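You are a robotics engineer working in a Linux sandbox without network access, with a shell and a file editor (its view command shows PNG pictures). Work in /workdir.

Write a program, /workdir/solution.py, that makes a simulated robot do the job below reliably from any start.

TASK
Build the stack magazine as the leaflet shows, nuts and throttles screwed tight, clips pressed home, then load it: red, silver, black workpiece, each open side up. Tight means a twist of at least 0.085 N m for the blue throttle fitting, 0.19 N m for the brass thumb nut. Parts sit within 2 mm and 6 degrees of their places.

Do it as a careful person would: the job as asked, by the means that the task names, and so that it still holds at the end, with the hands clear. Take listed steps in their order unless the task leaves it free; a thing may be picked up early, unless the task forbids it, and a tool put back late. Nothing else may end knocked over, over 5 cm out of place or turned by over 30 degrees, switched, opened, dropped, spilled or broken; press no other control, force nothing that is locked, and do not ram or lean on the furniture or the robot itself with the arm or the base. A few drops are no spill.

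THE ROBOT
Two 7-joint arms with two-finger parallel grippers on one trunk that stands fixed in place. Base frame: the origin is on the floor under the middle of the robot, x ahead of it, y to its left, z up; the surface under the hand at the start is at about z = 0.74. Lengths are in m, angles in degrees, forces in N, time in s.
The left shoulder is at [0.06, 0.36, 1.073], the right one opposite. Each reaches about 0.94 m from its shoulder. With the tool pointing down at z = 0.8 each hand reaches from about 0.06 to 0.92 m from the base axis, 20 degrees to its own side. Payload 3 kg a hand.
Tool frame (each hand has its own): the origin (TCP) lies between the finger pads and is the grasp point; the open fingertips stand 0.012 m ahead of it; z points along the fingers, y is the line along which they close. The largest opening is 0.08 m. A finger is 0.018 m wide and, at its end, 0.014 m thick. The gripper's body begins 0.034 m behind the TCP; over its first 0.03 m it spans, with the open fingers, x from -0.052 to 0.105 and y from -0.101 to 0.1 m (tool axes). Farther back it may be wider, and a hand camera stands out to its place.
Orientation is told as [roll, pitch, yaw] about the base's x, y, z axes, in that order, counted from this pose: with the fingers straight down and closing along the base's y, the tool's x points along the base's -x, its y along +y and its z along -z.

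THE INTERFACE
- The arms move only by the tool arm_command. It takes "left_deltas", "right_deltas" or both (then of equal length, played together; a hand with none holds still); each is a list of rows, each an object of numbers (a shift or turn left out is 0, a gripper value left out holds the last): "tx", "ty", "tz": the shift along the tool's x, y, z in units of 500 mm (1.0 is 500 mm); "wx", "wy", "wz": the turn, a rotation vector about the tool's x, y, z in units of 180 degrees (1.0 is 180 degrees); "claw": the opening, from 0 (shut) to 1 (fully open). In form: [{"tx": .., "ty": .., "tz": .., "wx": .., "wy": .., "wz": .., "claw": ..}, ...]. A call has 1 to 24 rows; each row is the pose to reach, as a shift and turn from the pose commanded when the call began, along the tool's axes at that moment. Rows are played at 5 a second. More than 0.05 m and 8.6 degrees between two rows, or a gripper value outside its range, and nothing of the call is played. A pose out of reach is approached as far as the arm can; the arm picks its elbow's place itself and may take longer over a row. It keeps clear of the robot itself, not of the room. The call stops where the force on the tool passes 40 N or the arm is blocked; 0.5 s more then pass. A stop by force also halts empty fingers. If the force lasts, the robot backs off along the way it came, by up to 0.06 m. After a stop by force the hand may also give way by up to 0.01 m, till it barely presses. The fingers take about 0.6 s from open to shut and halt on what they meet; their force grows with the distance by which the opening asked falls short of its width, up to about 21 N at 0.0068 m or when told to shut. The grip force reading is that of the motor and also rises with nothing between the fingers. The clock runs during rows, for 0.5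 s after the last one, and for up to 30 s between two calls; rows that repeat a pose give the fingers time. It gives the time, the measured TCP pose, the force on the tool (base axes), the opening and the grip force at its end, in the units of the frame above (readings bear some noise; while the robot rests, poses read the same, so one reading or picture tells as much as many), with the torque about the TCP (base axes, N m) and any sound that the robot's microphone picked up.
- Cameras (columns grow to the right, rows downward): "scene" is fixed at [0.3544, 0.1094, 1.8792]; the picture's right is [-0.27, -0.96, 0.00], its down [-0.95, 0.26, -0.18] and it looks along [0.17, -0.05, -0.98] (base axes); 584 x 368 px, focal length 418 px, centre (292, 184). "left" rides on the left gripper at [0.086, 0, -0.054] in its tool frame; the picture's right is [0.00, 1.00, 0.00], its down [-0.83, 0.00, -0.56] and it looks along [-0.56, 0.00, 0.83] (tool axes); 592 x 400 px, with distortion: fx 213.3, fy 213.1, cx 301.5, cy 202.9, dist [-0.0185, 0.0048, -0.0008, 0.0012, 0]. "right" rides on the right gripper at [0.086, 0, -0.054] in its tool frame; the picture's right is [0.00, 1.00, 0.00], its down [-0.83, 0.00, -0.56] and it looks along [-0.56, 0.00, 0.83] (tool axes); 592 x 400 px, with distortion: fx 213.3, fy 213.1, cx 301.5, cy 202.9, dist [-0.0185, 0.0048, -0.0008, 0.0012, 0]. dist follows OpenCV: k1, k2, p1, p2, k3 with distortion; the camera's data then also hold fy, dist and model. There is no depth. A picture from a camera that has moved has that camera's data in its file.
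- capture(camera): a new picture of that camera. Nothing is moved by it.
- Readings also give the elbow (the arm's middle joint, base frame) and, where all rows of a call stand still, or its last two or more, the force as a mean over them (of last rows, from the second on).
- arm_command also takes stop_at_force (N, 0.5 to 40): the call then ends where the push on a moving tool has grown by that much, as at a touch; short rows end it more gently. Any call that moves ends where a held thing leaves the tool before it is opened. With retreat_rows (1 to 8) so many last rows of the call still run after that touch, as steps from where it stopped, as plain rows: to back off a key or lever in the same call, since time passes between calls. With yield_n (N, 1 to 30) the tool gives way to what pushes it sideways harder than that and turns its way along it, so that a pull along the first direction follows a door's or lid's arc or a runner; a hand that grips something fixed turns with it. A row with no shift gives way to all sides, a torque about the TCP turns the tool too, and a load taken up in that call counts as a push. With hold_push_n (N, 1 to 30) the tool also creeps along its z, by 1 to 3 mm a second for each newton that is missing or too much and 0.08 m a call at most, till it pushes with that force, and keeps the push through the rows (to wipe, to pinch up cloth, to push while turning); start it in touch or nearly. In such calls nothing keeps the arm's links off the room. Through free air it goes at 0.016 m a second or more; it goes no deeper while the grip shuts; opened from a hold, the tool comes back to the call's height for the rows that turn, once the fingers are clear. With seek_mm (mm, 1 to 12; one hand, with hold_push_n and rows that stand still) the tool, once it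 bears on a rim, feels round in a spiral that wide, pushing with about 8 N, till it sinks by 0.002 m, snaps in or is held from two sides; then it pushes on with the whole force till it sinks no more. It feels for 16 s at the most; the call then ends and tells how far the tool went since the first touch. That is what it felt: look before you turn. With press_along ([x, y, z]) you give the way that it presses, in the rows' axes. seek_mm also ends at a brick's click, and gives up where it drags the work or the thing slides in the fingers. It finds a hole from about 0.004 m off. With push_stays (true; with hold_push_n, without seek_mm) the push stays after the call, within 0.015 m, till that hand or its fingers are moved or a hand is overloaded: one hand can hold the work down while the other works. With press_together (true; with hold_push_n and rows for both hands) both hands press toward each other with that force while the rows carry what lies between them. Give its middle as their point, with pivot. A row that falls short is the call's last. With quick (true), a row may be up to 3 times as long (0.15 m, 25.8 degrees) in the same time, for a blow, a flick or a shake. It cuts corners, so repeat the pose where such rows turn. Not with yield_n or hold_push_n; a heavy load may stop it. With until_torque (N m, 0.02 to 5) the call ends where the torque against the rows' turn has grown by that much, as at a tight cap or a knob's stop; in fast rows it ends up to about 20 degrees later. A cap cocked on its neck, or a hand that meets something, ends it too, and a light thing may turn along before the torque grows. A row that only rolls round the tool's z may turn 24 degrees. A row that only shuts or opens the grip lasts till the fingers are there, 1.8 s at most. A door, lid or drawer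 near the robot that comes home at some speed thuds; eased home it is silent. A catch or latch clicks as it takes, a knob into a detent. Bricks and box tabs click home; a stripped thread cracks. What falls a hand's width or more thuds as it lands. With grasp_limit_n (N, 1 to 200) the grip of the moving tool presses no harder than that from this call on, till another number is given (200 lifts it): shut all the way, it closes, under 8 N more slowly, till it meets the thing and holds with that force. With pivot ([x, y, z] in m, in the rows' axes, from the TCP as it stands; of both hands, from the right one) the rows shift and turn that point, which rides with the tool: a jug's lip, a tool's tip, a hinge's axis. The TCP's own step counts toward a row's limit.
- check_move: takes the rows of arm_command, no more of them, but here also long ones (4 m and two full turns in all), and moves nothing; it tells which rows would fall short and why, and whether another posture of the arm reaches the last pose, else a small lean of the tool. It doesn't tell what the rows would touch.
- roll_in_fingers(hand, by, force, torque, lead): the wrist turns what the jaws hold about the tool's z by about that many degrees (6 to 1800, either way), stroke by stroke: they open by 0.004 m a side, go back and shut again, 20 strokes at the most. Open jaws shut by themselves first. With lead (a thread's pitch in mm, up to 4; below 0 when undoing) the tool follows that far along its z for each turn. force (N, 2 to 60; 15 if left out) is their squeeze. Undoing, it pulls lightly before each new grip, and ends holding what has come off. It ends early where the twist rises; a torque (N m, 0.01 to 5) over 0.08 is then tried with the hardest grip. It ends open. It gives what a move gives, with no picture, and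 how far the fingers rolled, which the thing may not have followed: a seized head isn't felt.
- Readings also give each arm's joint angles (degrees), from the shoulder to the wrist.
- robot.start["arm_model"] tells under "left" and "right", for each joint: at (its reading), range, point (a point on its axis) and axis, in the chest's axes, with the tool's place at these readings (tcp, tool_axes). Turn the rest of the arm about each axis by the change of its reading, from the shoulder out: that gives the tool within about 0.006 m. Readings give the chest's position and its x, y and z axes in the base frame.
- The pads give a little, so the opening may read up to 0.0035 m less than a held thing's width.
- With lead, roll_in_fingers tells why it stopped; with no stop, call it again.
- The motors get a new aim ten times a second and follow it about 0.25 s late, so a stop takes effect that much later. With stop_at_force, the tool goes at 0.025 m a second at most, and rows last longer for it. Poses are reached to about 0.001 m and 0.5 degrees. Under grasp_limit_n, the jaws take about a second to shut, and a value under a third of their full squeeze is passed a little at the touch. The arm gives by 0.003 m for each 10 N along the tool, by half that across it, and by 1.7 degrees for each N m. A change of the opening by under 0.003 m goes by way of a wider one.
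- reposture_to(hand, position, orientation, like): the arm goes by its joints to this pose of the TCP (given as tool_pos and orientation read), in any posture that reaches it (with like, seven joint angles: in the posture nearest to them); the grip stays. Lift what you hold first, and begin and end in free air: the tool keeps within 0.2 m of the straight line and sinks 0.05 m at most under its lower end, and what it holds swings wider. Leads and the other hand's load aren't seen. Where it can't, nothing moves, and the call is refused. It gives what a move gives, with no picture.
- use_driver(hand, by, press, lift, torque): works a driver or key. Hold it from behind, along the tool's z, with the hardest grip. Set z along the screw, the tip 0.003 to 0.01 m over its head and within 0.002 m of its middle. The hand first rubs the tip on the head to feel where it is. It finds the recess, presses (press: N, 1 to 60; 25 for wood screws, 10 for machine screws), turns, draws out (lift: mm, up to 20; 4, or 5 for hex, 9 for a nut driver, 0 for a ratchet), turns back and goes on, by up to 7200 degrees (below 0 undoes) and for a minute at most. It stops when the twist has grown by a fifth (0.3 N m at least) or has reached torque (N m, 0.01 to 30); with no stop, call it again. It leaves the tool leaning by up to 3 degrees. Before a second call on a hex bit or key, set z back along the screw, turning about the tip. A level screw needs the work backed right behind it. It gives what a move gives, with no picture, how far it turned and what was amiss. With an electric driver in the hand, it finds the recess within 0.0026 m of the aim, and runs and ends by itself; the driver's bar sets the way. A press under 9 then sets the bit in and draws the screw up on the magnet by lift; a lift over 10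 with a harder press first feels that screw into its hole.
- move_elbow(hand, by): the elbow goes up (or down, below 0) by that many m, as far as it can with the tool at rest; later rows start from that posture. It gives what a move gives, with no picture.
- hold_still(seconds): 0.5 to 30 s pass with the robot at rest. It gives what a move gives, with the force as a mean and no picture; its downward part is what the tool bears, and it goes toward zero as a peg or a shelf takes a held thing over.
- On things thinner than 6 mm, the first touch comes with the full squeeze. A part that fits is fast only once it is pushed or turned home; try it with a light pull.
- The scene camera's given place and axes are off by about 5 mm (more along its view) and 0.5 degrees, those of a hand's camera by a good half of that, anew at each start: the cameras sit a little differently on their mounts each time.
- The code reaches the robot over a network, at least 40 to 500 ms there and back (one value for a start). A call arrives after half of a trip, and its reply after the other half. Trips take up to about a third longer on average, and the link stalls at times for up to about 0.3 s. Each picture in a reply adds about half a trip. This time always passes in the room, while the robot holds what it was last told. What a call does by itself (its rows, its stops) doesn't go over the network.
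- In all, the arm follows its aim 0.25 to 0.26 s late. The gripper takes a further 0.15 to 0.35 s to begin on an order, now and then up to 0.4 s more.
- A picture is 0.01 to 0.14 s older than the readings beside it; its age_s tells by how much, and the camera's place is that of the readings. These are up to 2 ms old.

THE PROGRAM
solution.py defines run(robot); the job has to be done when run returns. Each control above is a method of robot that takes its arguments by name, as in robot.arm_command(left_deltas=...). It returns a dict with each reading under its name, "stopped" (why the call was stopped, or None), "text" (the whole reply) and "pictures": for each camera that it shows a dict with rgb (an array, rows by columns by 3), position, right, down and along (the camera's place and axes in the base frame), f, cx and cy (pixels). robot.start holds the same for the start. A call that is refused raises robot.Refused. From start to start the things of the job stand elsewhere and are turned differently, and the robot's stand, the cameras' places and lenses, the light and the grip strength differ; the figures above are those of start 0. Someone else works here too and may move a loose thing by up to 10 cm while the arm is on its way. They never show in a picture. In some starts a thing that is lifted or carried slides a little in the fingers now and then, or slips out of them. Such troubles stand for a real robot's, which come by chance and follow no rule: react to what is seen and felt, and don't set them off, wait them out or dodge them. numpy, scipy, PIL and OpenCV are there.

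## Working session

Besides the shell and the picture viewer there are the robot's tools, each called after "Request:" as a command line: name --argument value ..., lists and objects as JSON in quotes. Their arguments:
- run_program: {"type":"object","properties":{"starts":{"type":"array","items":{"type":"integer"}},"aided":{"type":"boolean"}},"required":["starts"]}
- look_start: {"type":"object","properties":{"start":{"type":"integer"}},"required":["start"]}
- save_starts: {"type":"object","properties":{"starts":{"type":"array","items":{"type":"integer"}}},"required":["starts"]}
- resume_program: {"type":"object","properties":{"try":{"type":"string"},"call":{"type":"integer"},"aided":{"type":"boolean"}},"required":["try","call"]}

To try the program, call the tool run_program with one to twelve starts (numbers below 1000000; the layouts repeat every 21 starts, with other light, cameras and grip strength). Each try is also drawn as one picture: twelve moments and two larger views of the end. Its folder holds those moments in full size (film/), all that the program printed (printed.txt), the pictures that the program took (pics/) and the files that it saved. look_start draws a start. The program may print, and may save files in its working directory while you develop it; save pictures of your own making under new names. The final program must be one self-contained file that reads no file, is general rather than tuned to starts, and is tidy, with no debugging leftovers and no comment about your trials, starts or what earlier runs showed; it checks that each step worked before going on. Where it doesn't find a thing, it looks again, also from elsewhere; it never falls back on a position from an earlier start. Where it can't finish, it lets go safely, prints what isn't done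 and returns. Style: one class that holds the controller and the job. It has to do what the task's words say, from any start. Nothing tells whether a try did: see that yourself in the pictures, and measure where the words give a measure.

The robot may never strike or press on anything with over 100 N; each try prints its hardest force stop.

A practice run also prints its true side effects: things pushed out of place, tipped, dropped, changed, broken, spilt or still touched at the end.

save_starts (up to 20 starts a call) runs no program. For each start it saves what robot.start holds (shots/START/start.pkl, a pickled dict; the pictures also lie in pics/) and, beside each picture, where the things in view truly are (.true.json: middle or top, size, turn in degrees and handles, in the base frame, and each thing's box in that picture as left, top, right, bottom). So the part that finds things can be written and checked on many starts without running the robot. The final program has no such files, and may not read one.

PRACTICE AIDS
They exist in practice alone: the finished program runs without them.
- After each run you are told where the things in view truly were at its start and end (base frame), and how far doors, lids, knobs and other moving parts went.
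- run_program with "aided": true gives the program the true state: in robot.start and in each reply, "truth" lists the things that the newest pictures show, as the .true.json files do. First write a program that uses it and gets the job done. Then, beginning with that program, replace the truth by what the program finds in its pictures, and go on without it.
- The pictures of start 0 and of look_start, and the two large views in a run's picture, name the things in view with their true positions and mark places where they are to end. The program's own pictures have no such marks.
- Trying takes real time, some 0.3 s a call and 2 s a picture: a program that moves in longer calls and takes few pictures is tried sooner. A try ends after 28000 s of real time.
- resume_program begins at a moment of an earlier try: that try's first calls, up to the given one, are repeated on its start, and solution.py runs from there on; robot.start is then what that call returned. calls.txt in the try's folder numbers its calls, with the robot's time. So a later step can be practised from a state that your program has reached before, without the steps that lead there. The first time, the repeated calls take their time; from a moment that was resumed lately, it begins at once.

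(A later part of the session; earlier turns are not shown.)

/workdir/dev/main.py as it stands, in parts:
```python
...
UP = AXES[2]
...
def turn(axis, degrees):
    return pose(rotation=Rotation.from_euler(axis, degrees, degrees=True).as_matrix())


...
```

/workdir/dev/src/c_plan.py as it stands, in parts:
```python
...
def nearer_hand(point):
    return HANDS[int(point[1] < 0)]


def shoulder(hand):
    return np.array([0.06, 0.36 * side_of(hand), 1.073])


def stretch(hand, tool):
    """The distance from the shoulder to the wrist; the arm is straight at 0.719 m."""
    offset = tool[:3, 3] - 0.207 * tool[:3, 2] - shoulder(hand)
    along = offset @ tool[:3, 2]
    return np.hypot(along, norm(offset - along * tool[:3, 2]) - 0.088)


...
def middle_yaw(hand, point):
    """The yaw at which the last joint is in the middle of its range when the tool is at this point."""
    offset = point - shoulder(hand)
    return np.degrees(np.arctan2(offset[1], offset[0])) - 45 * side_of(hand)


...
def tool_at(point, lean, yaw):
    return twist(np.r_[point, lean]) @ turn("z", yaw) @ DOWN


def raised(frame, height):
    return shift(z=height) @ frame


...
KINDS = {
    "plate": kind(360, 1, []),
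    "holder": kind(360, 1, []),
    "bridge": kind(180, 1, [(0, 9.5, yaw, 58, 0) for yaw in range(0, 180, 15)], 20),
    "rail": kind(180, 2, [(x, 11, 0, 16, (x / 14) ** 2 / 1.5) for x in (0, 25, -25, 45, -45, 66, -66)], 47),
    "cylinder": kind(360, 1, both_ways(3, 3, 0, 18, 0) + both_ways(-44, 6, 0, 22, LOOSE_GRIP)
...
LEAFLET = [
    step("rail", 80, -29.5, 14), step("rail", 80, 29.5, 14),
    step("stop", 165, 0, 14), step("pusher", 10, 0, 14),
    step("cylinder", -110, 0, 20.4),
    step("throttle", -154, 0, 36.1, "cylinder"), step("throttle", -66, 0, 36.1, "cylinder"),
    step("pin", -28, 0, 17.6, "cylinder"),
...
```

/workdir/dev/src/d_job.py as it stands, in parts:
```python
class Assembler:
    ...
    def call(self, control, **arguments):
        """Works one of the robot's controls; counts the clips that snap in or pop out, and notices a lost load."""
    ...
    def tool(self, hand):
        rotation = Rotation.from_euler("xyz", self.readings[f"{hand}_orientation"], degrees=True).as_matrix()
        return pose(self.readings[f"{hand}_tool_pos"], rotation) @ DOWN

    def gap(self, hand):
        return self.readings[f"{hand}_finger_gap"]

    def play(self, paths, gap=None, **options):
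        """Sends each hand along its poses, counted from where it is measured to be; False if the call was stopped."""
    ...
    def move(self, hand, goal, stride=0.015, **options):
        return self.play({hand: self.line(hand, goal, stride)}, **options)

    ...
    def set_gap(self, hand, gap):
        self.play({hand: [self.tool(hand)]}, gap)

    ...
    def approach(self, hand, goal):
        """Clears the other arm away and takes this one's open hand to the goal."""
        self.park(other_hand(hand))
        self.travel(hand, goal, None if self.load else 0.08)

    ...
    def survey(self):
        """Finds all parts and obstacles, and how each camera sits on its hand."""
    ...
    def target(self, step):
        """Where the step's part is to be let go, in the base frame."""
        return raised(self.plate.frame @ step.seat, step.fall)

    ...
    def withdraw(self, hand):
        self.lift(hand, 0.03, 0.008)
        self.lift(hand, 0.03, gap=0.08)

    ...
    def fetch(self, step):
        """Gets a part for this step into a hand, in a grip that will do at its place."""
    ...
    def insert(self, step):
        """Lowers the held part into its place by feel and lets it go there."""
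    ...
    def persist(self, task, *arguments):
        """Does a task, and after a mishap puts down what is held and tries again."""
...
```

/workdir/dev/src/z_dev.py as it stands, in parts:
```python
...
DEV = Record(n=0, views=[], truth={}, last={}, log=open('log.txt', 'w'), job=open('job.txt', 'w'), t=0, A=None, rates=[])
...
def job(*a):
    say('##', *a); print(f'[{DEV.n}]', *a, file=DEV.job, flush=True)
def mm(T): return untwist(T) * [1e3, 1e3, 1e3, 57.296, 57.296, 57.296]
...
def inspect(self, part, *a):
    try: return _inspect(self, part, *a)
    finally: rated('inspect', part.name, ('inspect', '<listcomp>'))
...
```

```bash
cd /workdir/dev; cat src/b_see.py
```

```text
# Log ratios red/green and blue/green and log brightness, all against the table: centre and spread.
PALETTE = [
    ("table", (0.0, 0.0, -0.2), (0.03, 0.03, 0.4)), ("grey", (0.12, 0.11, 0.0), (0.04, 0.04, 0.5)),
    ("black", (0.07, 0.15, -1.8), (0.1, 0.1, 0.4)), ("clear", (-0.01, 0.16, -0.15), (0.035, 0.04, 0.2)),
    ("teal", (-0.18, 0.19, -0.55), (0.05, 0.04, 0.35)), ("gold", (0.25, -0.43, -0.2), (0.07, 0.1, 0.5)),
    ("brass", (0.36, -0.9, -0.4), (0.09, 0.2, 0.6)), ("orange", (0.72, -0.55, -0.3), (0.12, 0.15, 0.5)),
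    ("red", (0.9, 0.04, -0.5), (0.2, 0.08, 0.5)), ("red", (1.8, 0.12, -1.0), (0.45, 0.12, 0.7)),
    ("green", (-0.32, -0.17, -0.55), (0.08, 0.06, 0.4)), ("navy", (-0.16, 0.7, -1.1), (0.12, 0.17, 0.45)),
    ("blue", (-0.8, 0.7, -0.55), (0.25, 0.14, 0.4)),
]
COLOURS = list(dict.fromkeys(name for name, _, _ in PALETTE)) + ["any"]
UNSEEN = COLOURS.index("any")


def camera(view):
    return view.tool @ view.mount


def sight_lines(view, pixels):
    """Rays through the pixels, in the camera's frame."""
    lens = np.array([[view.fx, 0, view.cx], [0, view.fy, view.cy], [0, 0, 1]])
    flat = cv2.undistortPoints(pixels.reshape(-1, 1, 2).astype(float), lens, np.array(view.dist, float))[:, 0]
    return np.c_[flat, np.ones(len(flat))]


def grid(xs, ys):
    return np.stack(np.meshgrid(xs, ys), -1)


def at_height(points, height):
    return np.concatenate([points, np.full(points.shape[:-1] + (1,), height)], -1)


def tones(view):
    light = np.log(view.image + 4)
    return np.dstack([light[..., 0] - light[..., 1], light[..., 2] - light[..., 1], light.mean(2)])


def table_tone(views):
    """How the green table looks to the camera that took these views."""
    spots, seen = at_height(grid(np.arange(0.4, 0.85, 0.006), np.arange(-0.45, 0.35, 0.006)), TABLE), []
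    for view in views:
        pixels = project(view, apply(inv(camera(view)), spots))
        seen.append(sample(tones(view), pixels)[np.all((pixels > 0) & (pixels < [590, 260]), -1)])
    seen = np.concatenate(seen)
    greyness = seen[:, 0] + seen[:, 1]
    tone = np.median(seen[greyness < np.median(greyness)], 0)
    for _ in range(3):
        tone = seen[norm(seen[:, :2] - tone[:2], axis=1) < 0.04].mean(0)
    return tone


def label_colours(view, table):
    """Gives the view a picture of indices into COLOURS; the robot's own fingers count as unseen."""
    tone = (tones(view) - table).astype(np.float32)
    coarse = tone[::4, ::4]
    bare = (norm(coarse[..., :2], axis=-1) < 0.05).astype(np.float32)
    light = cv2.GaussianBlur(coarse[..., 2] * bare, (0, 0), 10) / (cv2.GaussianBlur(bare, (0, 0), 10) + 0.003)
    tone[..., 2] -= cv2.resize(light, tone.shape[1::-1])
    misfit = [np.log1p((((tone - np.float32(centre)) / np.float32(spread)) ** 2).sum(2) / 8) * 5.5 + np.log(spread).sum()
              for _, centre, spread in PALETTE]
    view.labels = np.uint8([COLOURS.index(name) for name, _, _ in PALETTE])[np.argmin(misfit, 0)]
    rows, columns = view.labels.shape
    rays = sight_lines(view, grid(np.arange(1.5, columns, 4), np.arange(1.5, rows, 4))) @ view.mount[:3, :3].T
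    own = np.isfinite(trace(gripper(view.gap), view.mount[:3, 3], rays)[0]).reshape(coarse.shape[:2])
    view.labels[cv2.resize(np.uint8(own), (columns, rows), interpolation=cv2.INTER_NEAREST) > 0] = UNSEEN
    view.labels[[0, -1]] = view.labels[:, [0, 1, -1]] = UNSEEN


def labels_at(view, points):
    local = apply(inv(camera(view)), points)
    return np.where(local[..., 2] > 0.02, sample(view.labels, project(view, local), cv2.INTER_NEAREST), UNSEEN)


def nearest_views(views, frame):
    """The four views that show this place best."""
    spot = frame[None, None, :3, 3] + 0.01 * UP
    showing = [view for view in views if labels_at(view, spot)[0, 0] != UNSEEN]
    return sorted(showing, key=lambda view: norm((inv(camera(view)) @ frame)[:3, 3] * [1.5, 1.5, 1]))[:4]


def colour_map(views, points):
    """For each point the share of the views that show each colour there; near and steep views count most."""
    votes = np.zeros(points.shape[:2] + (len(COLOURS),), np.float32)
    rows, columns = np.indices(points.shape[:2])
    for view in views:
        offset = camera(view)[:3, 3] - points
        votes[rows, columns, labels_at(view, points)] += offset[..., 2] ** 2 / np.sum(offset ** 2, -1) ** 2.5
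    votes[..., UNSEEN] = 0.3
    return votes / votes.sum(2, keepdims=True)


def bounds(shape, frame=np.eye(4)):
    corners = apply(frame, np.array([c for s in shape for c in product(*zip(s.low, s.high))]))
    return corners.min(0), corners.max(0)


def top_view(shape, frame, spots):
    """The colours (-1 beside the shape) and heights that one sees from straight above at these spots."""
    back = inv(frame)
    origins = apply(back, at_height(spots.reshape(-1, 2), 2.0))
    depth, which = trace(shape, origins, np.tile(-back[:3, 2], (len(origins), 1)))
    colours = np.array([COLOURS.index(s.colour or "any") for s in shape] + [-1])
    return colours[which].reshape(spots.shape[:2]), 2.0 - depth.reshape(spots.shape[:2])


def around(frame, reach):
    """The square area of the table round a frame."""
    x, y = frame[:2, 3]
    return x - reach, x + reach, y - reach, y + reach


def match_shape(shape, rest, views, area, period, count, cell=0.002):
    """The best few places of a shape that stands as in `rest`, as (score, pose), searched over turns and the area."""
    radius = norm(np.abs(bounds(shape, rest)).max(0)[:2])
    ticks = np.arange(-int(radius / cell) - 6, int(radius / cell) + 7) * cell
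    colours, heights = top_view(shape, rest, grid(ticks, ticks))
    spots = grid(np.arange(area[0], area[1], cell), np.arange(area[2], area[3], cell))
    shares = colour_map(views, at_height(spots, TABLE + np.median(heights[colours >= 0])))
    apart = cv2.distanceTransform(np.uint8(colours < 0), cv2.DIST_L2, 3) * cell
    border = (apart > 0.003) & (apart < 0.009)
    present = [c for c in np.unique(colours) if 0 <= c < UNSEEN]
    weights = np.sqrt([np.sum(colours == c) for c in present])
    kernels = {c: w / weights.sum() * ((colours == c) / np.sum(colours == c) - 0.6 * border / border.sum())
               for c, w in zip(present, weights)}
    kernels[COLOURS.index("table")] = 0.25 * (border / border.sum() - (colours >= 0) / np.sum(colours >= 0))
    best, yaws = np.full(spots.shape[:2], -1.0), np.zeros(spots.shape[:2])
    for yaw in np.linspace(0, period, max(1, int(np.radians(period) * radius / 0.008)), endpoint=False):
        spin = cv2.getRotationMatrix2D((len(ticks) // 2,) * 2, -yaw, 1)
        score = sum(cv2.filter2D(shares[..., c], -1, cv2.warpAffine(np.float32(kernel), spin, kernel.shape),
                                 borderType=cv2.BORDER_CONSTANT) for c, kernel in kernels.items())
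        yaws[score > best] = yaw
        best = np.maximum(best, score)
    found = []
    for _ in range(count):
        peak = np.unravel_index(best.argmax(), best.shape)
        found.append((best[peak], shift(*spots[peak], TABLE) @ turn("z", yaws[peak]) @ rest))
        best[top_view(shape, found[-1][1], spots)[0] >= 0] = -1
        best[norm(spots - spots[peak], axis=2) < 0.016] = -1
    return found


# ---------------------------------------------------------------- fitting shapes to pictures

def covered(view, points, others):
    """Which of these points (base frame) the hand or other parts hide in the view."""
    eye = camera(view)[:3, 3]
    result = hidden(gripper(view.gap), view.mount[:3, 3], apply(inv(view.tool), points))
    for other in others:
        back = inv(other.frame)
        result |= hidden(other.shape, apply(back, eye), apply(back, points))
    return result


def edge_errors(view, part, reach, others, pivot):
    """How far the picture's edges lie from the part's, and how that changes as it moves in the pivot's frame."""
    seen = inv(camera(view)) @ part.frame
    eye = inv(seen)[:3, 3]
    if norm(eye) > 0.5:
        return None
    points, tangents, worth = outline(part.shape, eye, max(0.0015, 0.016 * norm(eye)))
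    local = apply(seen, points)
    pixels = project(view, local)
    keep = (local[:, 2] > 0.03) & np.all((pixels > 8) & (pixels < np.array(view.image.shape[1::-1]) - 8), 1)
    keep &= ~hidden(part.shape, eye, points) & ~covered(view, apply(part.frame, points), others)
    if np.sum(keep) < 5:
        return None
    points, tangents, worth, local, pixels = points[keep], tangents[keep], worth[keep], local[keep], pixels[keep]
    normals = (project(view, local + 1e-4 * tangents @ seen[:3, :3].T) - pixels)[:, ::-1] * [1, -1]
    normals /= norm(normals, axis=1)[:, None] + 1e-12
    slope = np.stack([np.sum((project(view, local + 1e-5 * a) - pixels) * normals, 1) / 1e-5 for a in AXES], 1)
    offsets, contrast = find_edges(view, pixels, normals, reach)
    weights = worth * np.minimum(contrast / (0.03 if part.name == "tube" else 0.07), 1) ** 2 / (1 + (offsets / (0.25 * reach)) ** 2)
    own, levers = slope @ (inv(camera(view)) @ pivot)[:3, :3], apply(inv(pivot) @ part.frame, points)
    return Record(offsets=offsets, weights=weights, worth=worth.sum(), by_part=np.c_[own, np.cross(levers, own)],
                  by_mount=-np.c_[slope, np.cross(local, slope)])


def stiffness(slack):
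    """The pull back to a first guess that is good to so many mm (x, y, z) and degrees (about x, y, z)."""
    return 2.0 / (np.maximum(slack, 1e-3) * np.repeat([MM, np.radians(1)], 3)) ** 2


def fit(part, views, slack, reaches, others=(), pivot=None):
    """Moves the part's frame onto the edges in the views and returns the share of its outline that was found."""
    pivot = shift(*part.frame[:3, 3]) if pivot is None else pivot
    guess, prior, change = inv(pivot) @ part.frame, stiffness(slack), np.zeros(6)
    found, wanted = 0.0, 0.0
    for reach in reaches:
        matrix, vector, found, wanted = np.diag(prior), -prior * change, 0.0, 0.0
        for errors in filter(None, (edge_errors(view, part, reach, others, pivot) for view in views)):
            matrix += errors.by_part.T @ (errors.by_part * errors.weights[:, None])
            vector += errors.by_part.T @ (errors.offsets * errors.weights)
            found, wanted = found + errors.weights.sum(), wanted + errors.worth
        change += np.linalg.solve(matrix, vector)
        part.frame = pivot @ twist(change) @ guess
    return found / (wanted + 1)


def calibrate(mounts, parts, views, reaches):
    """Fits both cameras' mounts, together with the places of parts that stand on the table."""
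    prior = np.r_[np.tile(stiffness([5, 5, 5, 2, 2, 2]), 2), np.tile(stiffness([5, 5, 0, 0, 0, 8]), len(parts))]
    for reach in reaches:
        matrix, vector = np.diag(prior), np.zeros(len(prior))
        for (index, part), view in product(enumerate(parts), views):
            errors = edge_errors(view, part, reach, (), part.frame)
            if errors:
                own = np.r_[np.arange(6) + 6 * HANDS.index(view.hand), np.arange(6) + 12 + 6 * index]
                change = np.c_[errors.by_mount, errors.by_part]
                matrix[np.ix_(own, own)] += change.T @ (change * errors.weights[:, None])
                vector[own] += change.T @ (errors.offsets * errors.weights)
        steps = np.linalg.solve(matrix, vector).reshape(-1, 6)
        for hand, step in zip(HANDS, steps):
            mounts[hand][:] = mounts[hand] @ twist(step)
        for part, step in zip(parts, steps[2:]):
            part.frame = part.frame @ twist(step)


def agreement(part, views, others=()):
    """The share of the part that has its own colours in the views (small patches count more), None if out of sight."""
    colours = np.array([COLOURS.index(s.colour or "any") for s in part.shape] + [UNSEEN])
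    expected, shown = [], []
    for view in views:
        corners = apply(inv(camera(view)) @ part.frame, np.array(list(product(*zip(*bounds(part.shape))))))
        pixels, size = project(view, corners), np.array(view.labels.shape[::-1])
        low, high = np.clip(pixels.min(0), 0, size - 1).astype(int), np.clip(pixels.max(0), 0, size - 1).astype(int)
        if corners[:, 2].max() < 0.03 or np.any(high <= low):
            continue
        step = int(np.sqrt(np.prod(high - low) / 4000)) + 1
        pixels = grid(np.arange(low[0], high[0], step), np.arange(low[1], high[1], step)).reshape(-1, 2)
        eye = inv(part.frame) @ camera(view)
        rays = sight_lines(view, pixels) @ eye[:3, :3].T
        depth, which = trace(part.shape, eye[:3, 3], rays)
        labels = view.labels[pixels[:, 1], pixels[:, 0]]
        keep = (colours[which] != UNSEEN) & (labels != UNSEEN)
        keep[keep] = ~covered(view, apply(part.frame, eye[:3, 3] + depth[keep, None] * rays[keep]), others)
        expected += list(colours[which[keep]])
        shown += list(labels[keep])
    if len(expected) < 25:
        return None
    counts = np.bincount(expected)
    weights = 1 / np.sqrt(counts[expected])
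    return np.average(np.equal(expected, shown), weights=weights)


def rate(part, guess, views, slack, others, pivot=None):
    """The part fitted to the views from a first guess, with how well they bear out its edges and its colours."""
    trial = Record(name=part.name, shape=part.shape, frame=guess)
    others = [other for other in others if distance(other.frame, guess) < 0.35]
    trial.support = fit(trial, views, slack, (7, 5, 3, 2.5, 2.5), others, pivot)
    trial.colour = agreement(trial, views, others) or 0.0
    trial.merit = trial.support + trial.colour
    return trial


def vanished(part, view, others):
    share = agreement(part, [view], others)
    return share is not None and share < 0.1


def arrow_skew(sensor, view):
    """Above zero if the white arrow on the sensor's top tapers toward the sensor's +x, below zero if toward its -x."""
    ticks = np.linspace(-0.0065, 0.0065, 40)
    face = apply(inv(camera(view)) @ sensor.frame, at_height(grid(ticks, ticks), 0.0243))
    red = sample(view.image, project(view, face))[..., 0]
    widths = np.sum(red > (np.median(red) + red.max()) / 2, 0) + 1e-9
    return np.average((ticks - np.average(ticks, weights=widths)) ** 3, weights=widths) / MM ** 3
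```

```bash
cd /workdir/dev; cat src/z_dev.py mk.py e0.py e4.py j.sh lg.sh hist.py off.py c6.py
```

```text
# ======== development harness (not part of the final program)
import pickle, zlib, base64, time as _time, traceback, sys as _sys
np.set_printoptions(suppress=True, linewidth=200, precision=1)
DEV = Record(n=0, views=[], truth={}, last={}, log=open('log.txt', 'w'), job=open('job.txt', 'w'), t=0, A=None, rates=[])
def say(*a):
    print(f'[{DEV.n}]', *a, file=DEV.log, flush=True)
def job(*a):
    say('##', *a); print(f'[{DEV.n}]', *a, file=DEV.job, flush=True)
def mm(T): return untwist(T) * [1e3, 1e3, 1e3, 57.296, 57.296, 57.296]
class Proxy:
    def __init__(s, r): s._r = r; s.start = r.start; s.Refused = r.Refused
    def __getattr__(s, name):
        def f(**k):
            DEV.n += 1
            try: r = getattr(s._r, name)(**k)
            except s.Refused as e:
                job('!REFUSED', name, str(e)[:200]); raise
            DEV.t = r.get('time', DEV.t)
            for t in r.get('truth', []) or []: DEV.truth.setdefault(t['name'], []).append((DEV.n, t['centre'], t.get('yaw'), t.get('tilt')))
            if name not in ('capture',):
                h = k.get('hand') or ('left' if 'left_deltas' in k else 'right')
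                opts = {a: b for a, b in k.items() if 'deltas' not in a and a not in ('press_along', 'hand')}
                rows = k.get(h + '_deltas', [])
                if rows and 'claw' in rows[0]: opts['gap'] = round(rows[0]['claw'] * 80, 1)
                known = ('time', 'chest', 'stops so far') + tuple(x + y for x in HANDS for y in ('_', ' joints allow'))
                extra = [l for l in r['text'].split('\n') if l.strip() and not l.startswith(known)]
                if h + '_tool_pos' in r:
                    say(f"{r['time']:.0f}s", name[:4], h[0], len(rows), opts or '', 'at', np.array(r[h + '_tool_pos']) * 1e3, np.array(r[h + '_orientation']), 'F', r[h + '_ft_force'], 'M', r[h+'_moment'], 'gap', round(r[h + '_finger_gap'] * 1e3, 1), r[h + '_finger_force'], *extra, '| q', [round(x) for x in r[h + '_joint angles']] if len(rows) > 5 or extra else '')
                else: say(name, r['text'])
                st = r.get('stopped') or ''
                if name == 'roll_in_fingers': job('  roll', r.get('fingers rolled'), r.get('strokes'), np.array(r[h + '_tool_pos']) * 1e3, st[:70], r.get('heard', ''))
                elif 'seek_mm' in k: job('  seek', [v for a, v in r.items() if 'went' in a], st.split(': ', 1)[-1][:60], r.get('heard', ''))
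                elif name == 'reposture_to': job('  !reposture', h)
                elif st and 'as much as was asked' not in st: job('  !stop', st[:120], r.get('heard', ''))
                elif any('out of reach' in l for l in extra): job('  !reach', [l[-110:] for l in extra if 'out of reach' in l])
                elif r.get('heard'): job('  heard', r['heard'])
            return r
        return f
def wrap_method(name, before=None, after=None):
    old = getattr(Assembler, name)
    def new(self, *a, **k):
        if before: before(self, *a)
        try: r = old(self, *a, **k)
        except RuntimeError as e:
            if not getattr(e, 'told', 0): e.told = 1; job('!!', name, e)
            raise
        if after: after(self, r, *a)
        return r
    setattr(Assembler, name, new)
def _looked(self, v, hand):
    v.n = DEV.n
    DEV.views.append(dict(n=DEV.n, hand=hand, tool=v.tool, gap=v.gap, intr=(v.fx, v.fy, v.cx, v.cy, v.dist), parts=[(p.name, p.frame.copy()) for p in self.parts], done=len(self.done), png=cv2.imencode('.png', np.uint8(np.clip(v.image + .5, 0, 255)))[1]))
def where(F): return f'{F[:3, 3] * 1e3} {heading(F):.0f}' + (f' tilt {np.degrees(np.arccos(min(F[2, 2], 1))):.0f}' if F[2, 2] < .9995 else '')
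_rate = rate
def rate(part, guess, views, slack, others, pivot=None):
    t = _rate(part, guess, views, slack, others, pivot); t.guess = guess; t.by = _sys._getframe(1).f_code.co_name
    DEV.rates.append(t); return t
def rated(tag, name, by=None):
    T = [t for t in DEV.rates if t.name == name and (by is None or t.by in by)]
    if T:
        t = max(T, key=lambda t: t.merit); d = mm(inv(T[0].guess) @ t.frame)
        job(f'  {tag} {name} s{t.support:.2f} c{t.colour:.2f}', (f'#{[q is t for q in T].index(True)}' if t is not T[0] else ''), 'd', d)
def clear(*a): DEV.rates = []
def _planned(self, p, step):
    g = p.hold.grip; rel = angle(inv(g.pose) @ g.approach)
    job(f'  plan {p.part.name} {where(p.part.frame)} {p.hold.hand[0]} lean {np.degrees(norm(lean_of(p.part.frame @ p.hold.spin @ g.pose))):.0f} x {g.pose[0, 3] * 1e3:.0f} slant {rel:.0f} cost {p.cost:.0f}', '' if p.spot is None else '-> ' + where(p.spot))
def _surveyed(self, r):
    job('survey', 'lost:', [p.name for p in self.parts if p.lost], 'plate', where(self.plate.frame))
def _enlisted(self, p, name, views):
    t = max([t for t in DEV.rates if t.frame is p.frame] or DEV.rates[:1], key=lambda t: t.merit)
    (job if t.merit + t.score < SURE else say)(f'  enlist {name} {where(p.frame)} m{t.score:.2f} s{t.support:.2f} c{t.colour:.2f}')
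def _mount(self, step):
    job(f'== {len(self.done)} {step.name} t={DEV.t:.0f}'); checkpoint(self)
def _located(self, r, part):
    T = sorted([t for t in DEV.rates if t.name == part.name], key=lambda t: -t.merit - t.score)[:3]
    job('  !located', part.name, where(part.frame), [f'{where(t.frame)} m{t.score:.2f} s{t.support:.2f} c{t.colour:.2f}' for t in T])
def _neigh(self, r, part, view):
    if not r: job('  !neighbours gone', [p.name for p in self.parts if p.lost])
def _picked(self, r, part, hold):
    job('  picked' if r else '  !not picked', f'gap {self.gap(hold.hand) * 1e3:.1f}')
def _lined(self, goal, step): DEV.goal = goal
def _release(self):
    if getattr(DEV, 'goal', None) is not None: job('  release off', (self.tool(self.load.hand) - DEV.goal)[:3, 3] * 1e3)
    DEV.goal = None
wrap_method('look', None, _looked)
wrap_method('survey', None, _surveyed)
wrap_method('enlist', clear, _enlisted)
wrap_method('next_move', None, _planned)
wrap_method('locate', clear, _located)
wrap_method('recognise', clear, lambda s, r, p, v: rated('see' if r else '!unseen', p.name))
wrap_method('check_neighbours', None, _neigh)
wrap_method('measure_held', clear, lambda s, r, v: rated('held', s.load.name))
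wrap_method('track_plate', clear, lambda s, r, v: rated('plate' if r else '!plate', 'plate'))
wrap_method('exact_target', clear, lambda s, r, st, v: rated('base', st.base))
wrap_method('pick', None, _picked)
wrap_method('line_up', None, _lined)
wrap_method('release', _release)
_inspect = Assembler.inspect
def inspect(self, part, *a):
    try: return _inspect(self, part, *a)
    finally: rated('inspect', part.name, ('inspect', '<listcomp>'))
Assembler.inspect = inspect
for _n in ('mount',): wrap_method(_n, _mount)
for _n in ('call', 'travel', 'insert', 'screw', 'fetch', 'let_go', 'secure_clips'): wrap_method(_n)
def checkpoint(self):
    state = {k: v for k, v in self.__dict__.items() if k not in ('robot', 'readings')}
    open(f'ck_{DEV.n}.pkz', 'wb').write(zlib.compress(pickle.dumps(state)))
def devrun(robot, body):
    A = DEV.A = Assembler(Proxy(robot))
    if STATE:
        A.__dict__.update(pickle.loads(zlib.decompress(base64.b85decode(STATE)))); DEV.n = CALL0
        Assembler.survey = lambda self: None
    t0 = _time.time()
    try: body(A)
    except Exception: job('!!!CRASH', traceback.format_exc()); print(traceback.format_exc()[-400:])
    finally:
        pickle.dump(dict(views=DEV.views, truth=DEV.truth, mounts=A.mounts, tones=A.tones), open('dev.pkl', 'wb'))
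        job('end', len(A.done), 'sim', A.readings['time'], 'real', round(_time.time() - t0))
"""mk.py [experiment.py [checkpoint.pkz]] -> ../solution.py ; no args: the clean program"""
import sys,base64,re
s=''.join(open(f'/workdir/dev/src/{f}.py').read() for f in('a_geom','b_see','c_plan','d_job'))
open('/workdir/dev/main.py','w').write(s)
if len(sys.argv)>1:
    s+=open('/workdir/dev/src/z_dev.py').read()
    s+='STATE=%r\nCALL0=%d\n'%((base64.b85encode(open(sys.argv[2],'rb').read()).decode(),int(re.findall(r'ck_(\d+)',sys.argv[2])[0])) if len(sys.argv)>2 else (None,0))
    s+=open(sys.argv[1]).read()+'\ndef run(robot): devrun(robot, body)\n'
open('/workdir/solution.py','w').write(s)
compile(s,'solution.py','exec')
def body(A): A.run()
def body(A):
    A.survey()
    for i in (4,5,6,0,1,11,12,13):
        st=LEAFLET[i]
        A.persist(A.mount,st); A.persist(A.secure_clips)
        if i in (6,13):
            k=KINDS[st.name]; t=k.torque
            hand=nearer_hand(A.target(st)[:3,3])
            T=A.tool(hand); g=raised(T,A.target(st)[2,3]+k.turn_at-T[2,3])
            A.move(hand,raised(g,.007),.005,gap=(k.grips[0][3]+12)*MM,stop_at_force=6); A.move(hand,g,.003,stop_at_force=6)
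            for f in (1.4,2,3):
                job('  try',t*f)
                r=A.call('roll_in_fingers',hand=hand,by=300,torque=t*f,lead=.8)
                job('  yaws',[(q['name'][:8],q['yaw']) for q in r.get('truth',[]) if 'thrott' in q['name'] or 'nut' in q['name']])
                if 'asked' not in (r['stopped'] or ''): break
            A.set_gap(hand,.04); A.withdraw(hand); A.secure_clips()
#!/bin/bash
# j.sh RUN PATTERN [from to width]: compact job log
awk -v a=${3:-0} -v b=${4:-99999} '/^\[/{n=substr($1,2)+0} n>=a && n<=b' /workdir/runs/$1/job.txt | grep -E "$2" | sed -E 's/ +/ /g; s/\[ /[/g; s/the twist at the wrist rose to the torque asked for/TIGHT/; s/it turns too hard, or the strokes slip, at about/SLIP/; s/it sank and bears again.*comm/sank/; s/; the commanded pose.*//; s/stopped in row/row/; s/0\.00/.00/g; s/ $//' | cut -c1-${5:-150}
#!/bin/bash
# lg.sh run from to : compact log between call numbers
awk -v a=$2 -v b=$3 '{n=substr($1,2)+0} n>=a && n<=b' /workdir/runs/$1/log.txt | sed -E 's/arm_ //; s/stop_at_force/saf/; s/stopped in row ([0-9]+) \([a-z]+ hand\): the force on the tool changed.*/STOP@\1/; s/; the commanded pose.*//; s/ +/ /g; s/\[ /[/g; s/[{}\x27]//g; s/, /,/g; s/the [a-z]+ tool went since the first touch:/went/' | cut -c1-${4:-260}
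"""hist.py RUN [name]: changes in the true places"""
import sys,pickle,numpy as np
D=pickle.load(open(f'/workdir/runs/{sys.argv[1]}/dev.pkl','rb')); out=[]
for k,h in D['truth'].items():
    if len(sys.argv)>2 and sys.argv[2] not in k: continue
    seen=[]
    for n,c,y,t in h:
        s=(tuple(c),t)
        if not any(np.abs(np.array(c)-c0).max()<float(sys.argv[3] if len(sys.argv)>3 else .004) and abs((t or 0)-(t0 or 0))<5 for c0,t0 in seen): out.append((n,k,c,y,t)); seen.append(s)
for o in sorted(out,key=lambda o:o[0]):
    if o[0]>1 or len(sys.argv)>2: print(*o)
"""offline helpers for runs made with the dev harness"""
import sys,pickle,zlib,time,os
os.chdir('/workdir/dev')
for f in('a_geom','b_see','c_plan','d_job'): exec(open(f'src/{f}.py').read())
np.set_printoptions(suppress=True,linewidth=200,precision=2)
def mm(T): return untwist(T)*[1e3,1e3,1e3,57.296,57.296,57.296]
def loadrun(run,label=True,only=None):
    D=pickle.load(open(f'../runs/{run}/dev.pkl','rb')); V=[]
    for d in D['views']:
        if only is not None and d['n'] not in only: continue
        im=np.float32(cv2.imdecode(d['png'],1)); fx,fy,cx,cy,dist=d['intr']
        v=Record(n=d['n'],hand=d['hand'],tool=d['tool'],mount=D['mounts'][d['hand']],gap=d['gap'],image=im,level=float(np.median(im)),fx=fx,fy=fy,cx=cx,cy=cy,dist=dist,parts=d['parts'])
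        if label: label_colours(v,D['tones'][v.hand])
        V.append(v)
    return D,V
def state(path): return pickle.loads(zlib.decompress(open('../runs/'+path,'rb').read()))
def draw(v,parts=(),s=2,crop=None,gain=None):
    g=gain or 235/np.percentile(v.image,99.5)
    im=cv2.resize(np.uint8(np.clip(v.image*g,0,255)),None,fx=s,fy=s,interpolation=cv2.INTER_CUBIC)
    for name,F in parts:
        sh=SHAPES[name] if isinstance(name,str) else name
        seen=inv(camera(v))@F; eye=inv(seen)[:3,3]
        if norm(eye)>.6: continue
        P,_,_=outline(sh,eye,max(.001,.012*norm(eye))); P=P[~hidden(sh,eye,P)]; L=apply(seen,P); L=L[L[:,2]>.02]
        for x,y in (project(v,L)+.5)*s-.5:
            if 0<=x<im.shape[1]-1 and 0<=y<im.shape[0]-1: im[int(round(y)),int(round(x))]=(255,0,255)
    if crop: im=im[crop[1]*s:crop[3]*s,crop[0]*s:crop[2]*s]
    cv2.putText(im,str(getattr(v,'n','')),(3,14),0,.5,(255,255,0),1)
    return im
def mont(name,ims,cols):
    h=max(i.shape[0] for i in ims); w=max(i.shape[1] for i in ims); rows=-(-len(ims)//cols)
    M=np.zeros((rows*h,cols*w,3),np.uint8)
    for k,i in enumerate(ims): M[k//cols*h:k//cols*h+i.shape[0],k%cols*w:k%cols*w+i.shape[1]]=i
    cv2.imwrite(f'/workdir/v/{name}.png',M[...,::-1])
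import sys,pickle,time
for f in('a_geom','b_see','c_plan','d_job'): exec(open(f'src/{f}.py').read())
def desc(pl):
    g=pl.hold.grip; rel=untwist(inv(g.pose)@g.approach); 
    return f'{pl.hold.hand[0]}{np.degrees(norm(lean_of(g.pose))):.0f}'+(f'x{g.pose[0,3]*1e3:.0f}' if abs(g.pose[0,3])>.02 else '')+(f'S{np.degrees(norm(rel[3:])):.0f}' if norm(rel[3:])>.01 else '')+f'({pl.cost:.0f})'
for k in map(int,sys.argv[1:]):
    parts,H,free=pickle.load(open(f'map{k}.pkl','rb'))
    A=Assembler(Record(start={})); A.parts=[new_part(p.kind,p.frame) for p in parts]; A.furniture=H; A.free=free
    A.plate=A.parts[0]
    for p in A.parts:
        if p.name=='reed': p.carrier=[q for q in A.parts if q.name=='holder'][0]
    out=[]; t0=time.time()
    for st in LEAFLET:
        o=st.name[:4]+':'
        for _ in range(4):
            try: pl=A.next_move(st)
            except RuntimeError: o+='NONE'; pl=Record(part=[p for p in A.parts if p.name==st.name][0]); break
            o+=(pl.part.name if pl.part.name!=st.name else '')+desc(pl)
            if pl.spot is None: break
            pl.part.frame=pl.spot; o+='>'
        out.append(o)
        A.parts=[p for p in A.parts if p is not pl.part]; A.done.append(st); A.plate.shape=assembly([d for d in A.done if not d.fall])
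    print(k,round(time.time()-t0),' '.join(out),flush=True)
```

View /workdir/start0/pics/000_scene.png

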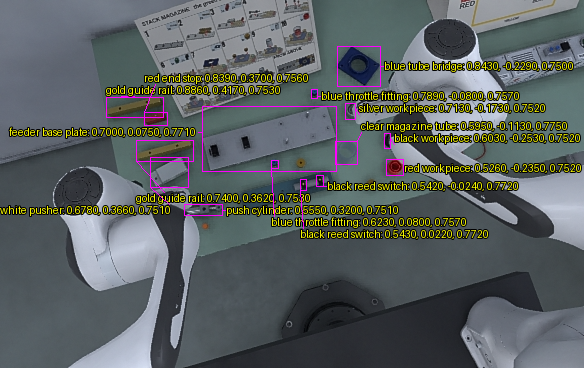

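```bash
cd /workdir/dev; for r in 018_start0 018_start13 018_start10 018_start4; do echo $r; ./j.sh $r 'roll|==.*nut|try' 0 99999 110 | awk '/nut/{f=1} f' | head -34; done
```

```text
018_start0
[182] == 6 nut t=595
[205] roll 720.0 6 [666.2 33.7 813.9]
[207] roll 720.0 6 [666.3 33.8 815.3]
[208] roll 720.0 6 [667.3 33.7 814.4]
[210] roll 720.0 6 [665.3 34.1 817.6]
[213] roll 710.0 7 [665. 33.6 818.4] TIGHT
[215] roll 78.0 3 [664.5 33.9 816.4] TIGHT
[219] == 7 nut t=948
[230] == 7 nut t=975
[244] == 7 nut t=1004
[250] == 7 nut t=1013
[250] == 7 nut t=1013
[250] == 7 nut t=1013
 try: body(A)
 try: r = old(self, *a, **k)
 try: r = old(self, *a, **k)
 try: r = old(self, *a, **k)
018_start13
018_start10
[203] == 6 nut t=638
[227] roll 720.0 5 [614.3 80.6 814.6]
[229] roll 720.0 5 [614.7 80.6 814.2]
[231] roll 720.0 5 [614.5 80.1 814.5]
[233] roll 720.0 5 [614.2 80.7 819. ]
[235] roll 720.0 5 [613.4 80.6 817.6]
[237] roll 720.0 6 [614.8 80.4 818.1]
[239] roll 720.0 6 [614.6 80.7 817.8]
[241] roll 720.0 6 [614.4 81.8 817.2]
[243] roll 720.0 6 [614.3 81.7 817.3]
[246] == 6 nut t=1213
[253] roll 390.0 5 [614.9 81.9 817.5] TIGHT
[255] roll 720.0 6 [613.7 81.8 818.4]
[258] roll 720.0 6 [614.8 81.3 817.7]
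[261] roll 720.0 6 [614.1 82.9 818.6]
[263] roll 720.0 6 [614.5 81.7 818.4]
[265] roll 720.0 6 [614. 82.9 818.1]
[268] roll 720.0 6 [614. 81.9 818.5]
[270] roll 720.0 6 [615. 82.8 819.3]
[272] roll 720.0 6 [614.9 82.7 817.6]
[275] == 6 nut t=1764
[282] roll 720.0 5 [613.5 84.5 818.5]
[284] roll 720.0 5 [613.2 84.1 817.1]
[286] roll 720.0 5 [613.9 83.3 818.2]
[288] roll 720.0 5 [613.6 83.4 818.6]
[291] roll 720.0 5 [614.1 84.5 818. ]
[293] roll 720.0 5 [614.5 84. 817.6]
[295] roll 720.0 5 [614. 84.9 819.1]
[297] roll 72.0 3 [614.6 83.9 816.9] TIGHT
[299] roll 720.0 6 [615.1 84.5 818.5]
[302] == 6 nut t=2278
[309] roll 720.0 5 [614.2 84. 818.9]
[312] roll 720.0 5 [615.5 84.5 817.9]
[314] roll 720.0 5 [614.8 84.9 818.9]
018_start4
[192] == 6 nut t=585
[214] roll 720.0 6 [735.6 -48.1 813.2]
[216] roll 720.0 6 [735.5 -47.6 814.7]
[218] roll 720.0 6 [736.2 -49. 814.2]
[220] roll 406.0 5 [734.8 -48.2 816.5] TIGHT
[222] roll 720.0 6 [733.5 -48.9 816.5]
[224] roll 165.0 5 [733.4 -48.5 816.5] TIGHT
[226] roll 720.0 5 [732.2 -49. 816.3]
[227] roll 720.0 7 [731.3 -47.5 816.3]
[228] roll 720.0 5 [730.4 -49. 816.7]
[231] == 6 nut t=1099
[241] roll 428.0 7 [730.9 -49.1 816.2] TIGHT
[242] roll 720.0 5 [729.8 -49. 816.4]
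[245] roll 720.0 5 [728.5 -49.4 816.4]
[248] roll 720.0 5 [726.9 -49.3 817. ]
[250] roll 720.0 5 [726.1 -49.7 816.4]
[253] roll 720.0 6 [725.1 -49.4 814.5]
[255] roll 157.0 5 [724.3 -49.4 816.4] TIGHT
[257] roll 720.0 5 [724.3 -49.4 816.4]
[259] roll 720.0 6 [723.4 -49.6 816.7]
[262] == 6 nut t=1613
[277] roll 0.0 0 [733.1 -49.5 822.2] the jaws are shut, and hold nothing
[280] roll 0.0 0 [733.2 -49.5 822.2] the jaws are shut, and hold nothing
[283] roll 0.0 0 [733.2 -49.5 822.2] the jaws are shut, and hold nothing
[286] roll 0.0 0 [733.3 -49.4 822.2] the jaws are shut, and hold nothing
[289] roll 0.0 0 [733.3 -49.4 822.2] the jaws are shut, and hold nothing
[292] roll 0.0 0 [733.4 -49.3 822.2] the jaws are shut, and hold nothing
[295] roll 0.0 0 [733.4 -49.3 822.2] the jaws are shut, and hold nothing
[298] roll 0.0 0 [733.4 -49.3 822.2] the jaws are shut, and hold nothing
[301] roll 0.0 0 [732.8 -50.6 822. ] the jaws are shut, and hold nothing
[304] == 6 nut t=1685
[312] roll 354.0 5 [722.4 -49.8 817.5] TIGHT
[314] roll 381.0 5 [722.3 -49.6 816.5] TIGHT
[318] == 7 nut t=1779
```

```bash
cd /workdir/dev; ls ../runs/018_start0 | head -30; ./lg.sh 018_start0 200 218 330; echo; ./j.sh 018_start0 'roll|try|yaws' 0 181 150; ./j.sh 017_start13 'roll|== 1[2-7]' 0 9999 150
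```

```text
calls.txt
ck_115.pkz
ck_132.pkz
ck_166.pkz
ck_182.pkz
ck_219.pkz
ck_230.pkz
ck_244.pkz
ck_250.pkz
ck_32.pkz
ck_50.pkz
ck_78.pkz
dev.pkl
film
film.png
job.txt
log.txt
pics
printed.txt
solution.py
[200] ## plate plate s0.60 c0.92 d [-0.2 -0.4 -0. -0. 0. -0.1]
[200] ## inspect nut s0.88 c0.85 d [-0.2 0.1 0.6 0. -0.2 -0. ]
[201] 634s l 6 gap: 80.0 at [667.6 33.1 844.6] [0.2 0.2 -73.4] F [-0.1,0.0,-0.3] M [0.02,0.02,0.01] gap 79.6 0.0 | q [13,42,19,93,-17,47,-35]
[202] 637s l 5 saf: 6,gap: 36.2 at [665.8 33.2 822.4] [-0.1 -0.3 -73.3] F [0.5,-0.5,0.4] M [-0.02,0.03,0.0] gap 36.7 0.0 | q 
[203] 638s l 3 saf: 6 at [667.4 32.9 816.7] [0.2 0.2 -73.3] F [-0.2,-0.2,-0.1] M [0.02,0.01,0.01] gap 36.7 0.1 | q 
[204] 639s l 1 saf: 6 at [667.3 32.9 815.6] [0.2 0.2 -73.3] F [0.6,0.2,0.1] M [0.03,0.01,0.02] gap 36.7 0.1 | q 
[205] 690s roll l 0 by: 720,torque: 0.24,lead: 0.8 at [666.2 33.7 813.9] [0.2 0.3 -73.8] F [0.3,0.3,-0.1] M [0.01,-0.03,-0.03] gap 38.2 0.0 fingers rolled: 720.0 strokes: 6 | q [16,45,14,93,-15,44,-37]
[205] ## roll 720.0 6 [666.2 33.7 813.9] 
[206] 691s l 1 saf: 6 at [666.5 33.9 816. ] [0.2 0.3 -73.8] F [-0.6,-0.2,-0.2] M [0.0,-0.01,0.03] gap 38.2 0.1 | q 
[207] 744s roll l 0 by: 720,torque: 0.24,lead: 0.8 at [666.3 33.8 815.3] [0.1 0.6 -73.9] F [0.4,-0.5,0.2] M [0.01,0.01,0.0] gap 38.2 0.1 fingers rolled: 720.0 strokes: 6 | q [17,45,13,93,-14,45,-38]
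[207] ## roll 720.0 6 [666.3 33.8 815.3] 
[208] 796s roll l 0 by: 720,torque: 0.24,lead: 0.8 at [667.3 33.7 814.4] [-0.2 0.4 -74.4] F [1.0,0.3,-0.1] M [0.01,-0.01,0.03] gap 38.2 0.0 fingers rolled: 720.0 strokes: 6 | q [17,45,13,92,-13,45,-38]
[208] ## roll 720.0 6 [667.3 33.7 814.4] 
[209] 797s l 1 saf: 6 at [666.3 34.1 815.3] [-0.2 0.4 -74.4] F [-0.2,-0.1,-0.4] M [-0.02,-0.02,0.0] gap 38.2 0.1 | q 
[210] 857s roll l 0 by: 720,torque: 0.24,lead: 0.8 at [665.3 34.1 817.6] [-0.3 0.4 -74.6] F [0.0,0.0,-0.3] M [0.04,0.02,0.03] gap 38.4 0.0 fingers rolled: 720.0 strokes: 6 | q [17,44,13,93,-13,45,-39]
[210] ## roll 720.0 6 [665.3 34.1 817.6] 
[211] 858s l 1 saf: 6 at [665.2 34.1 816.3] [-0.3 0.4 -74.6] F [-0.1,-0.8,0.0] M [0.01,0.0,0.01] gap 38.4 0.0 | q 
[212] 859s l 1 saf: 6 at [664.3 34.2 815.3] [-0.3 0.4 -74.6] F [0.1,-0.3,0.5] M [-0.02,0.01,0.0] gap 38.4 0.1 | q 
[213] 927s roll l 0 by: 720,torque: 0.24,lead: 0.8 at [665. 33.6 818.4] [-0.3 0.8 -74.8] F [-0.2,0.6,0.0] M [0.01,-0.01,0.02] gap 38.7 0.0 fingers rolled: 710.0 strokes: 7 stopped: the twist at the wrist rose to the torque asked for | q [17,44,13,93,-13,46,-39]
[213] ## roll 710.0 7 [665. 33.6 818.4] the twist at the wrist rose to the torque asked for 
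[214] 928s l 2 saf: 6 at [665. 33.6 816.1] [-0.3 0.8 -74.8] F [-1.3,0.0,0.0] M [0.0,0.02,-0.01] gap 38.7 0.0 | q 
[215] 944s roll l 0 by: 720,torque: 0.24,lead: 0.8 at [664.5 33.9 816.4] [-0.6 -0.4 -168.4] F [0.3,-0.3,1.0] M [-0.02,0.03,0.01] gap 38.0 0.0 fingers rolled: 78.0 strokes: 3 stopped: the twist at the wrist rose to the torque asked for | q [3,48,30,92,-30,49,-123]
[215] ## roll 78.0 3 [664.5 33.9 816.4] the twist at the wrist rose to the torque asked for 
[216] 946s l 1 gap: 36.2 at [664.5 33.9 816.3] [-0.6 -0.4 -168.4] F [-0.2,0.7,-0.2] M [0.01,0.01,0.0] gap 35.8 0.0 | q 
[217] 947s l 4 at [664.9 35. 844.8] [-0.6 -0.4 -168.4] F [-0.2,-0.5,-1.2] M [0.0,-0.02,-0.02] gap 35.8 0.0 | q 
[218] 948s l 3 gap: 80.0 at [665.1 33.4 876.9] [-0.6 -0.4 -168.4] F [-0.2,0.6,0.3] M [0.02,0.0,-0.01] gap 79.9 0.2 | q 

[70] roll 720.0 5 [700.1 229.3 798. ]
[72] roll 354.0 5 [700.3 228.9 799. ] TIGHT
[74] roll 2.0 2 [699.8 230.2 800. ] TIGHT
[101] roll 720.0 6 [699.5 141.5 798.4]
[103] roll 313.0 4 [700.3 141.5 798.7] TIGHT
[105] roll 2.0 2 [698.9 141.9 799.5] TIGHT
[111] try 0.161
[112] roll 300.0 3 [699.4 141.9 800.3]
[112] yaws [('blue thr', -159.0), ('blue thr', -47.0)]
[153] roll 1080.0 z 805.6
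[154] roll 174.0 z 805.9 TIGHT
[177] roll 1070.0 z 804.8
[178] roll 721.0 z 805.4
[179] roll 411.0 z 805.1
[180] roll 569.0 z 805.4
[189] roll 232.0 z 804.8 the arm has no room for the strokes
[190] roll 342.0 z 804.9
[191] roll 459.0 z 804.4
[192] roll 539.0 z 804.9
[193] roll 586.0 z 805.5 TIGHT
[282] == 12 nut t=1189
[303] roll 1070.0 z 820.6
[304] roll 900.0 z 818.5
[305] roll 900.0 z 818.7
[306] roll 900.0 z 819.4
[307] roll 900.0 z 819.8
[309] == 12 nut t=1570
[317] roll 890.0 z 818.6
[318] roll 900.0 z 818.9
[319] roll 900.0 z 819.2
[320] roll 900.0 z 820.3
[321] roll 95.0 z 819.4 TIGHT
[324] == 13 nut t=1880
[346] roll 1050.0 z 820.2
[347] roll 900.0 z 817.4
[348] roll 463.0 z 816.3 TIGHT
[351] == 14 tube t=2107
[367] == 15 red workpiece t=2134
[384] == 16 silver workpiece t=2160
[401] == 17 black workpiece t=2187
```

```bash
cd /workdir/dev; grep -h roll ../runs/0*/job.txt | sed -E 's/.*\] //' | sed -E 's/[0-9.]+/N/g' | sort | uniq -c | sort -rn | head; grep -h "slip" ../runs/01[5-8]*/log.txt | grep -o "the strokes slip[^|]*" | cut -c1-200 | sort | uniq -c; cat ../runs/018_start0/calls.txt | sed -n 205,216p | cut -c1-250
```

```text
    127  
     46 the twist at the wrist rose to the torque asked for 
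     44   roll N z N  
     27 the jaws are shut, and hold nothing 
      6   roll N z N the twist at the wrist rose to the torque asked for 
      4   roll N z N it turns too hard, or the strokes slip, at about N N m 
      2   roll N z N the jaws are shut, and hold nothing 
      1 the twist at the wrist rose to the torque asked for pop
      1 the force on the tool passed its limit at N N (the readings are from  
      1   roll N z N the grip shut on nothing 
      2 the strokes slip, at about 0.19 N m 
      2 the strokes slip, at about 0.21 N m 
      2 the strokes slip, at about 0.22 N m 
      2 the strokes slip, at about 0.24 N m 
205 690.4 s roll_in_fingers
206 691.2 s arm_command
207 744.4 s roll_in_fingers
208 796.2 s roll_in_fingers
209 797.0 s arm_command
210 857.4 s roll_in_fingers
211 858.2 s arm_command
212 859.0 s arm_command
213 926.6 s roll_in_fingers
214 927.6 s arm_command
215 944.5 s roll_in_fingers
216 945.9 s arm_command
```

```bash
cd /workdir/dev; python - <<'E'
s=open('src/z_dev.py').read()
s=s.replace("""            DEV.n += 1
""","""            DEV.n += 1
            if DEV.t > DEV.cap: raise SystemError('time cap')
""").replace("t=0, A=None,","t=0, cap=2400, A=None,").replace("print(traceback.format_exc()[-400:])","print(traceback.format_exc()[-120:])")
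open('src/z_dev.py','w').write(s)
E
cat > e5.py <<'E'
DEV.cap=1300
def mz(A,h): return A.readings[h+'_moment'][2]
def stroke(A,h,deg,pace,**o):
    T=A.tool(h); n=int(abs(deg)/pace+.5)
    ok=A.play({h:[T@turn('z',deg*k/n) for k in range(1,n+1)]},**o)
    return ok, mm(inv(T)@A.tool(h))
def proof(A,h,deg,pace,tq,w):
    T=A.tool(h); A.set_gap(h,0); b=mz(A,h); f=A.readings[h+'_finger_force']
    ok,d=stroke(A,h,deg,pace,**({'until_torque':tq} if tq else {})); m=[mz(A,h)]; F=A.readings[h+'_ft_force']
    for _ in range(3): A.call('hold_still',seconds=.5); m.append(mz(A,h))
    job('  proof',deg,pace,tq,'STOP' if not ok else '',d,'base',b,'m',m,'F',F,'grip',f,A.gap(h),'t',DEV.t)
    A.set_gap(h,w); A.play({h:[T@turn('z',d[5]*(1-k/6)) for k in range(1,7)]}) if 0 else A.move(h,T)
    return ok
def body(A):
    A.survey()
    for i in (0,1,11): A.persist(A.mount,LEAFLET[i])
    st=LEAFLET[12]; k=KINDS['nut']
    def get():
        p=A.fetch(st); A.insert(st); A.inspect(p,st,p.hand,k.thread); return p
    part=A.persist(get)
    h=hand=nearer_hand(part.frame[:3,3]); point=np.r_[part.frame[:2,3],A.target(st)[2,3]+k.turn_at]
    outward = np.cross(point - shoulder(hand), UP)
    leans = [np.radians(degrees) * outward / norm(outward) for degrees in range(15)]
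    lean = next((lean for lean in leans if stretch(hand, tool_at(point, lean, 0)) < 0.708), leans[-1])
    job('lean',np.degrees(norm(lean)))
    goal=tool_at(point,lean,middle_yaw(hand,point)+60); w=.034
    A.approach(hand, raised(goal, 0.03)); A.move(hand, raised(goal, 0.007), 0.005, gap=w, stop_at_force=6); A.move(hand, goal, 0.003, stop_at_force=6)
    A.call('roll_in_fingers',hand=h,by=1080,force=60,torque=.21,lead=.8); job('t',DEV.t)
    A.move(h,goal,.003)
    A.call('roll_in_fingers',hand=h,by=1080,force=60,torque=.21,lead=.8); job('t',DEV.t)
    A.move(h,goal,.003)
    for _ in range(10):
        if not proof(A,h,120,12,.2,w): break
        A.move(h,goal,.003)
    for deg,pace,tq in ((30,3,.19),(30,3,.21),(30,3,.23),(30,3,.26),(30,3,None),(48,12,None),(30,3,.21),(30,3,.19)):
        A.move(h,goal,.003); proof(A,h,deg,pace,tq,w)
    for tq in (.2,.22):
        A.move(h,goal,.003); A.call('roll_in_fingers',hand=h,by=200,force=60,torque=tq,lead=.8)
    A.move(h,raised(goal,-.002),.003,stop_at_force=4)
    job('deeper',A.tool(h)[2,3]-goal[2,3])
    proof(A,h,30,3,None,w); proof(A,h,30,3,.23,w)
    A.withdraw(h); A.inspect(part,st,h)
E
python mk.py e5.py
```

```text
(no output)
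```

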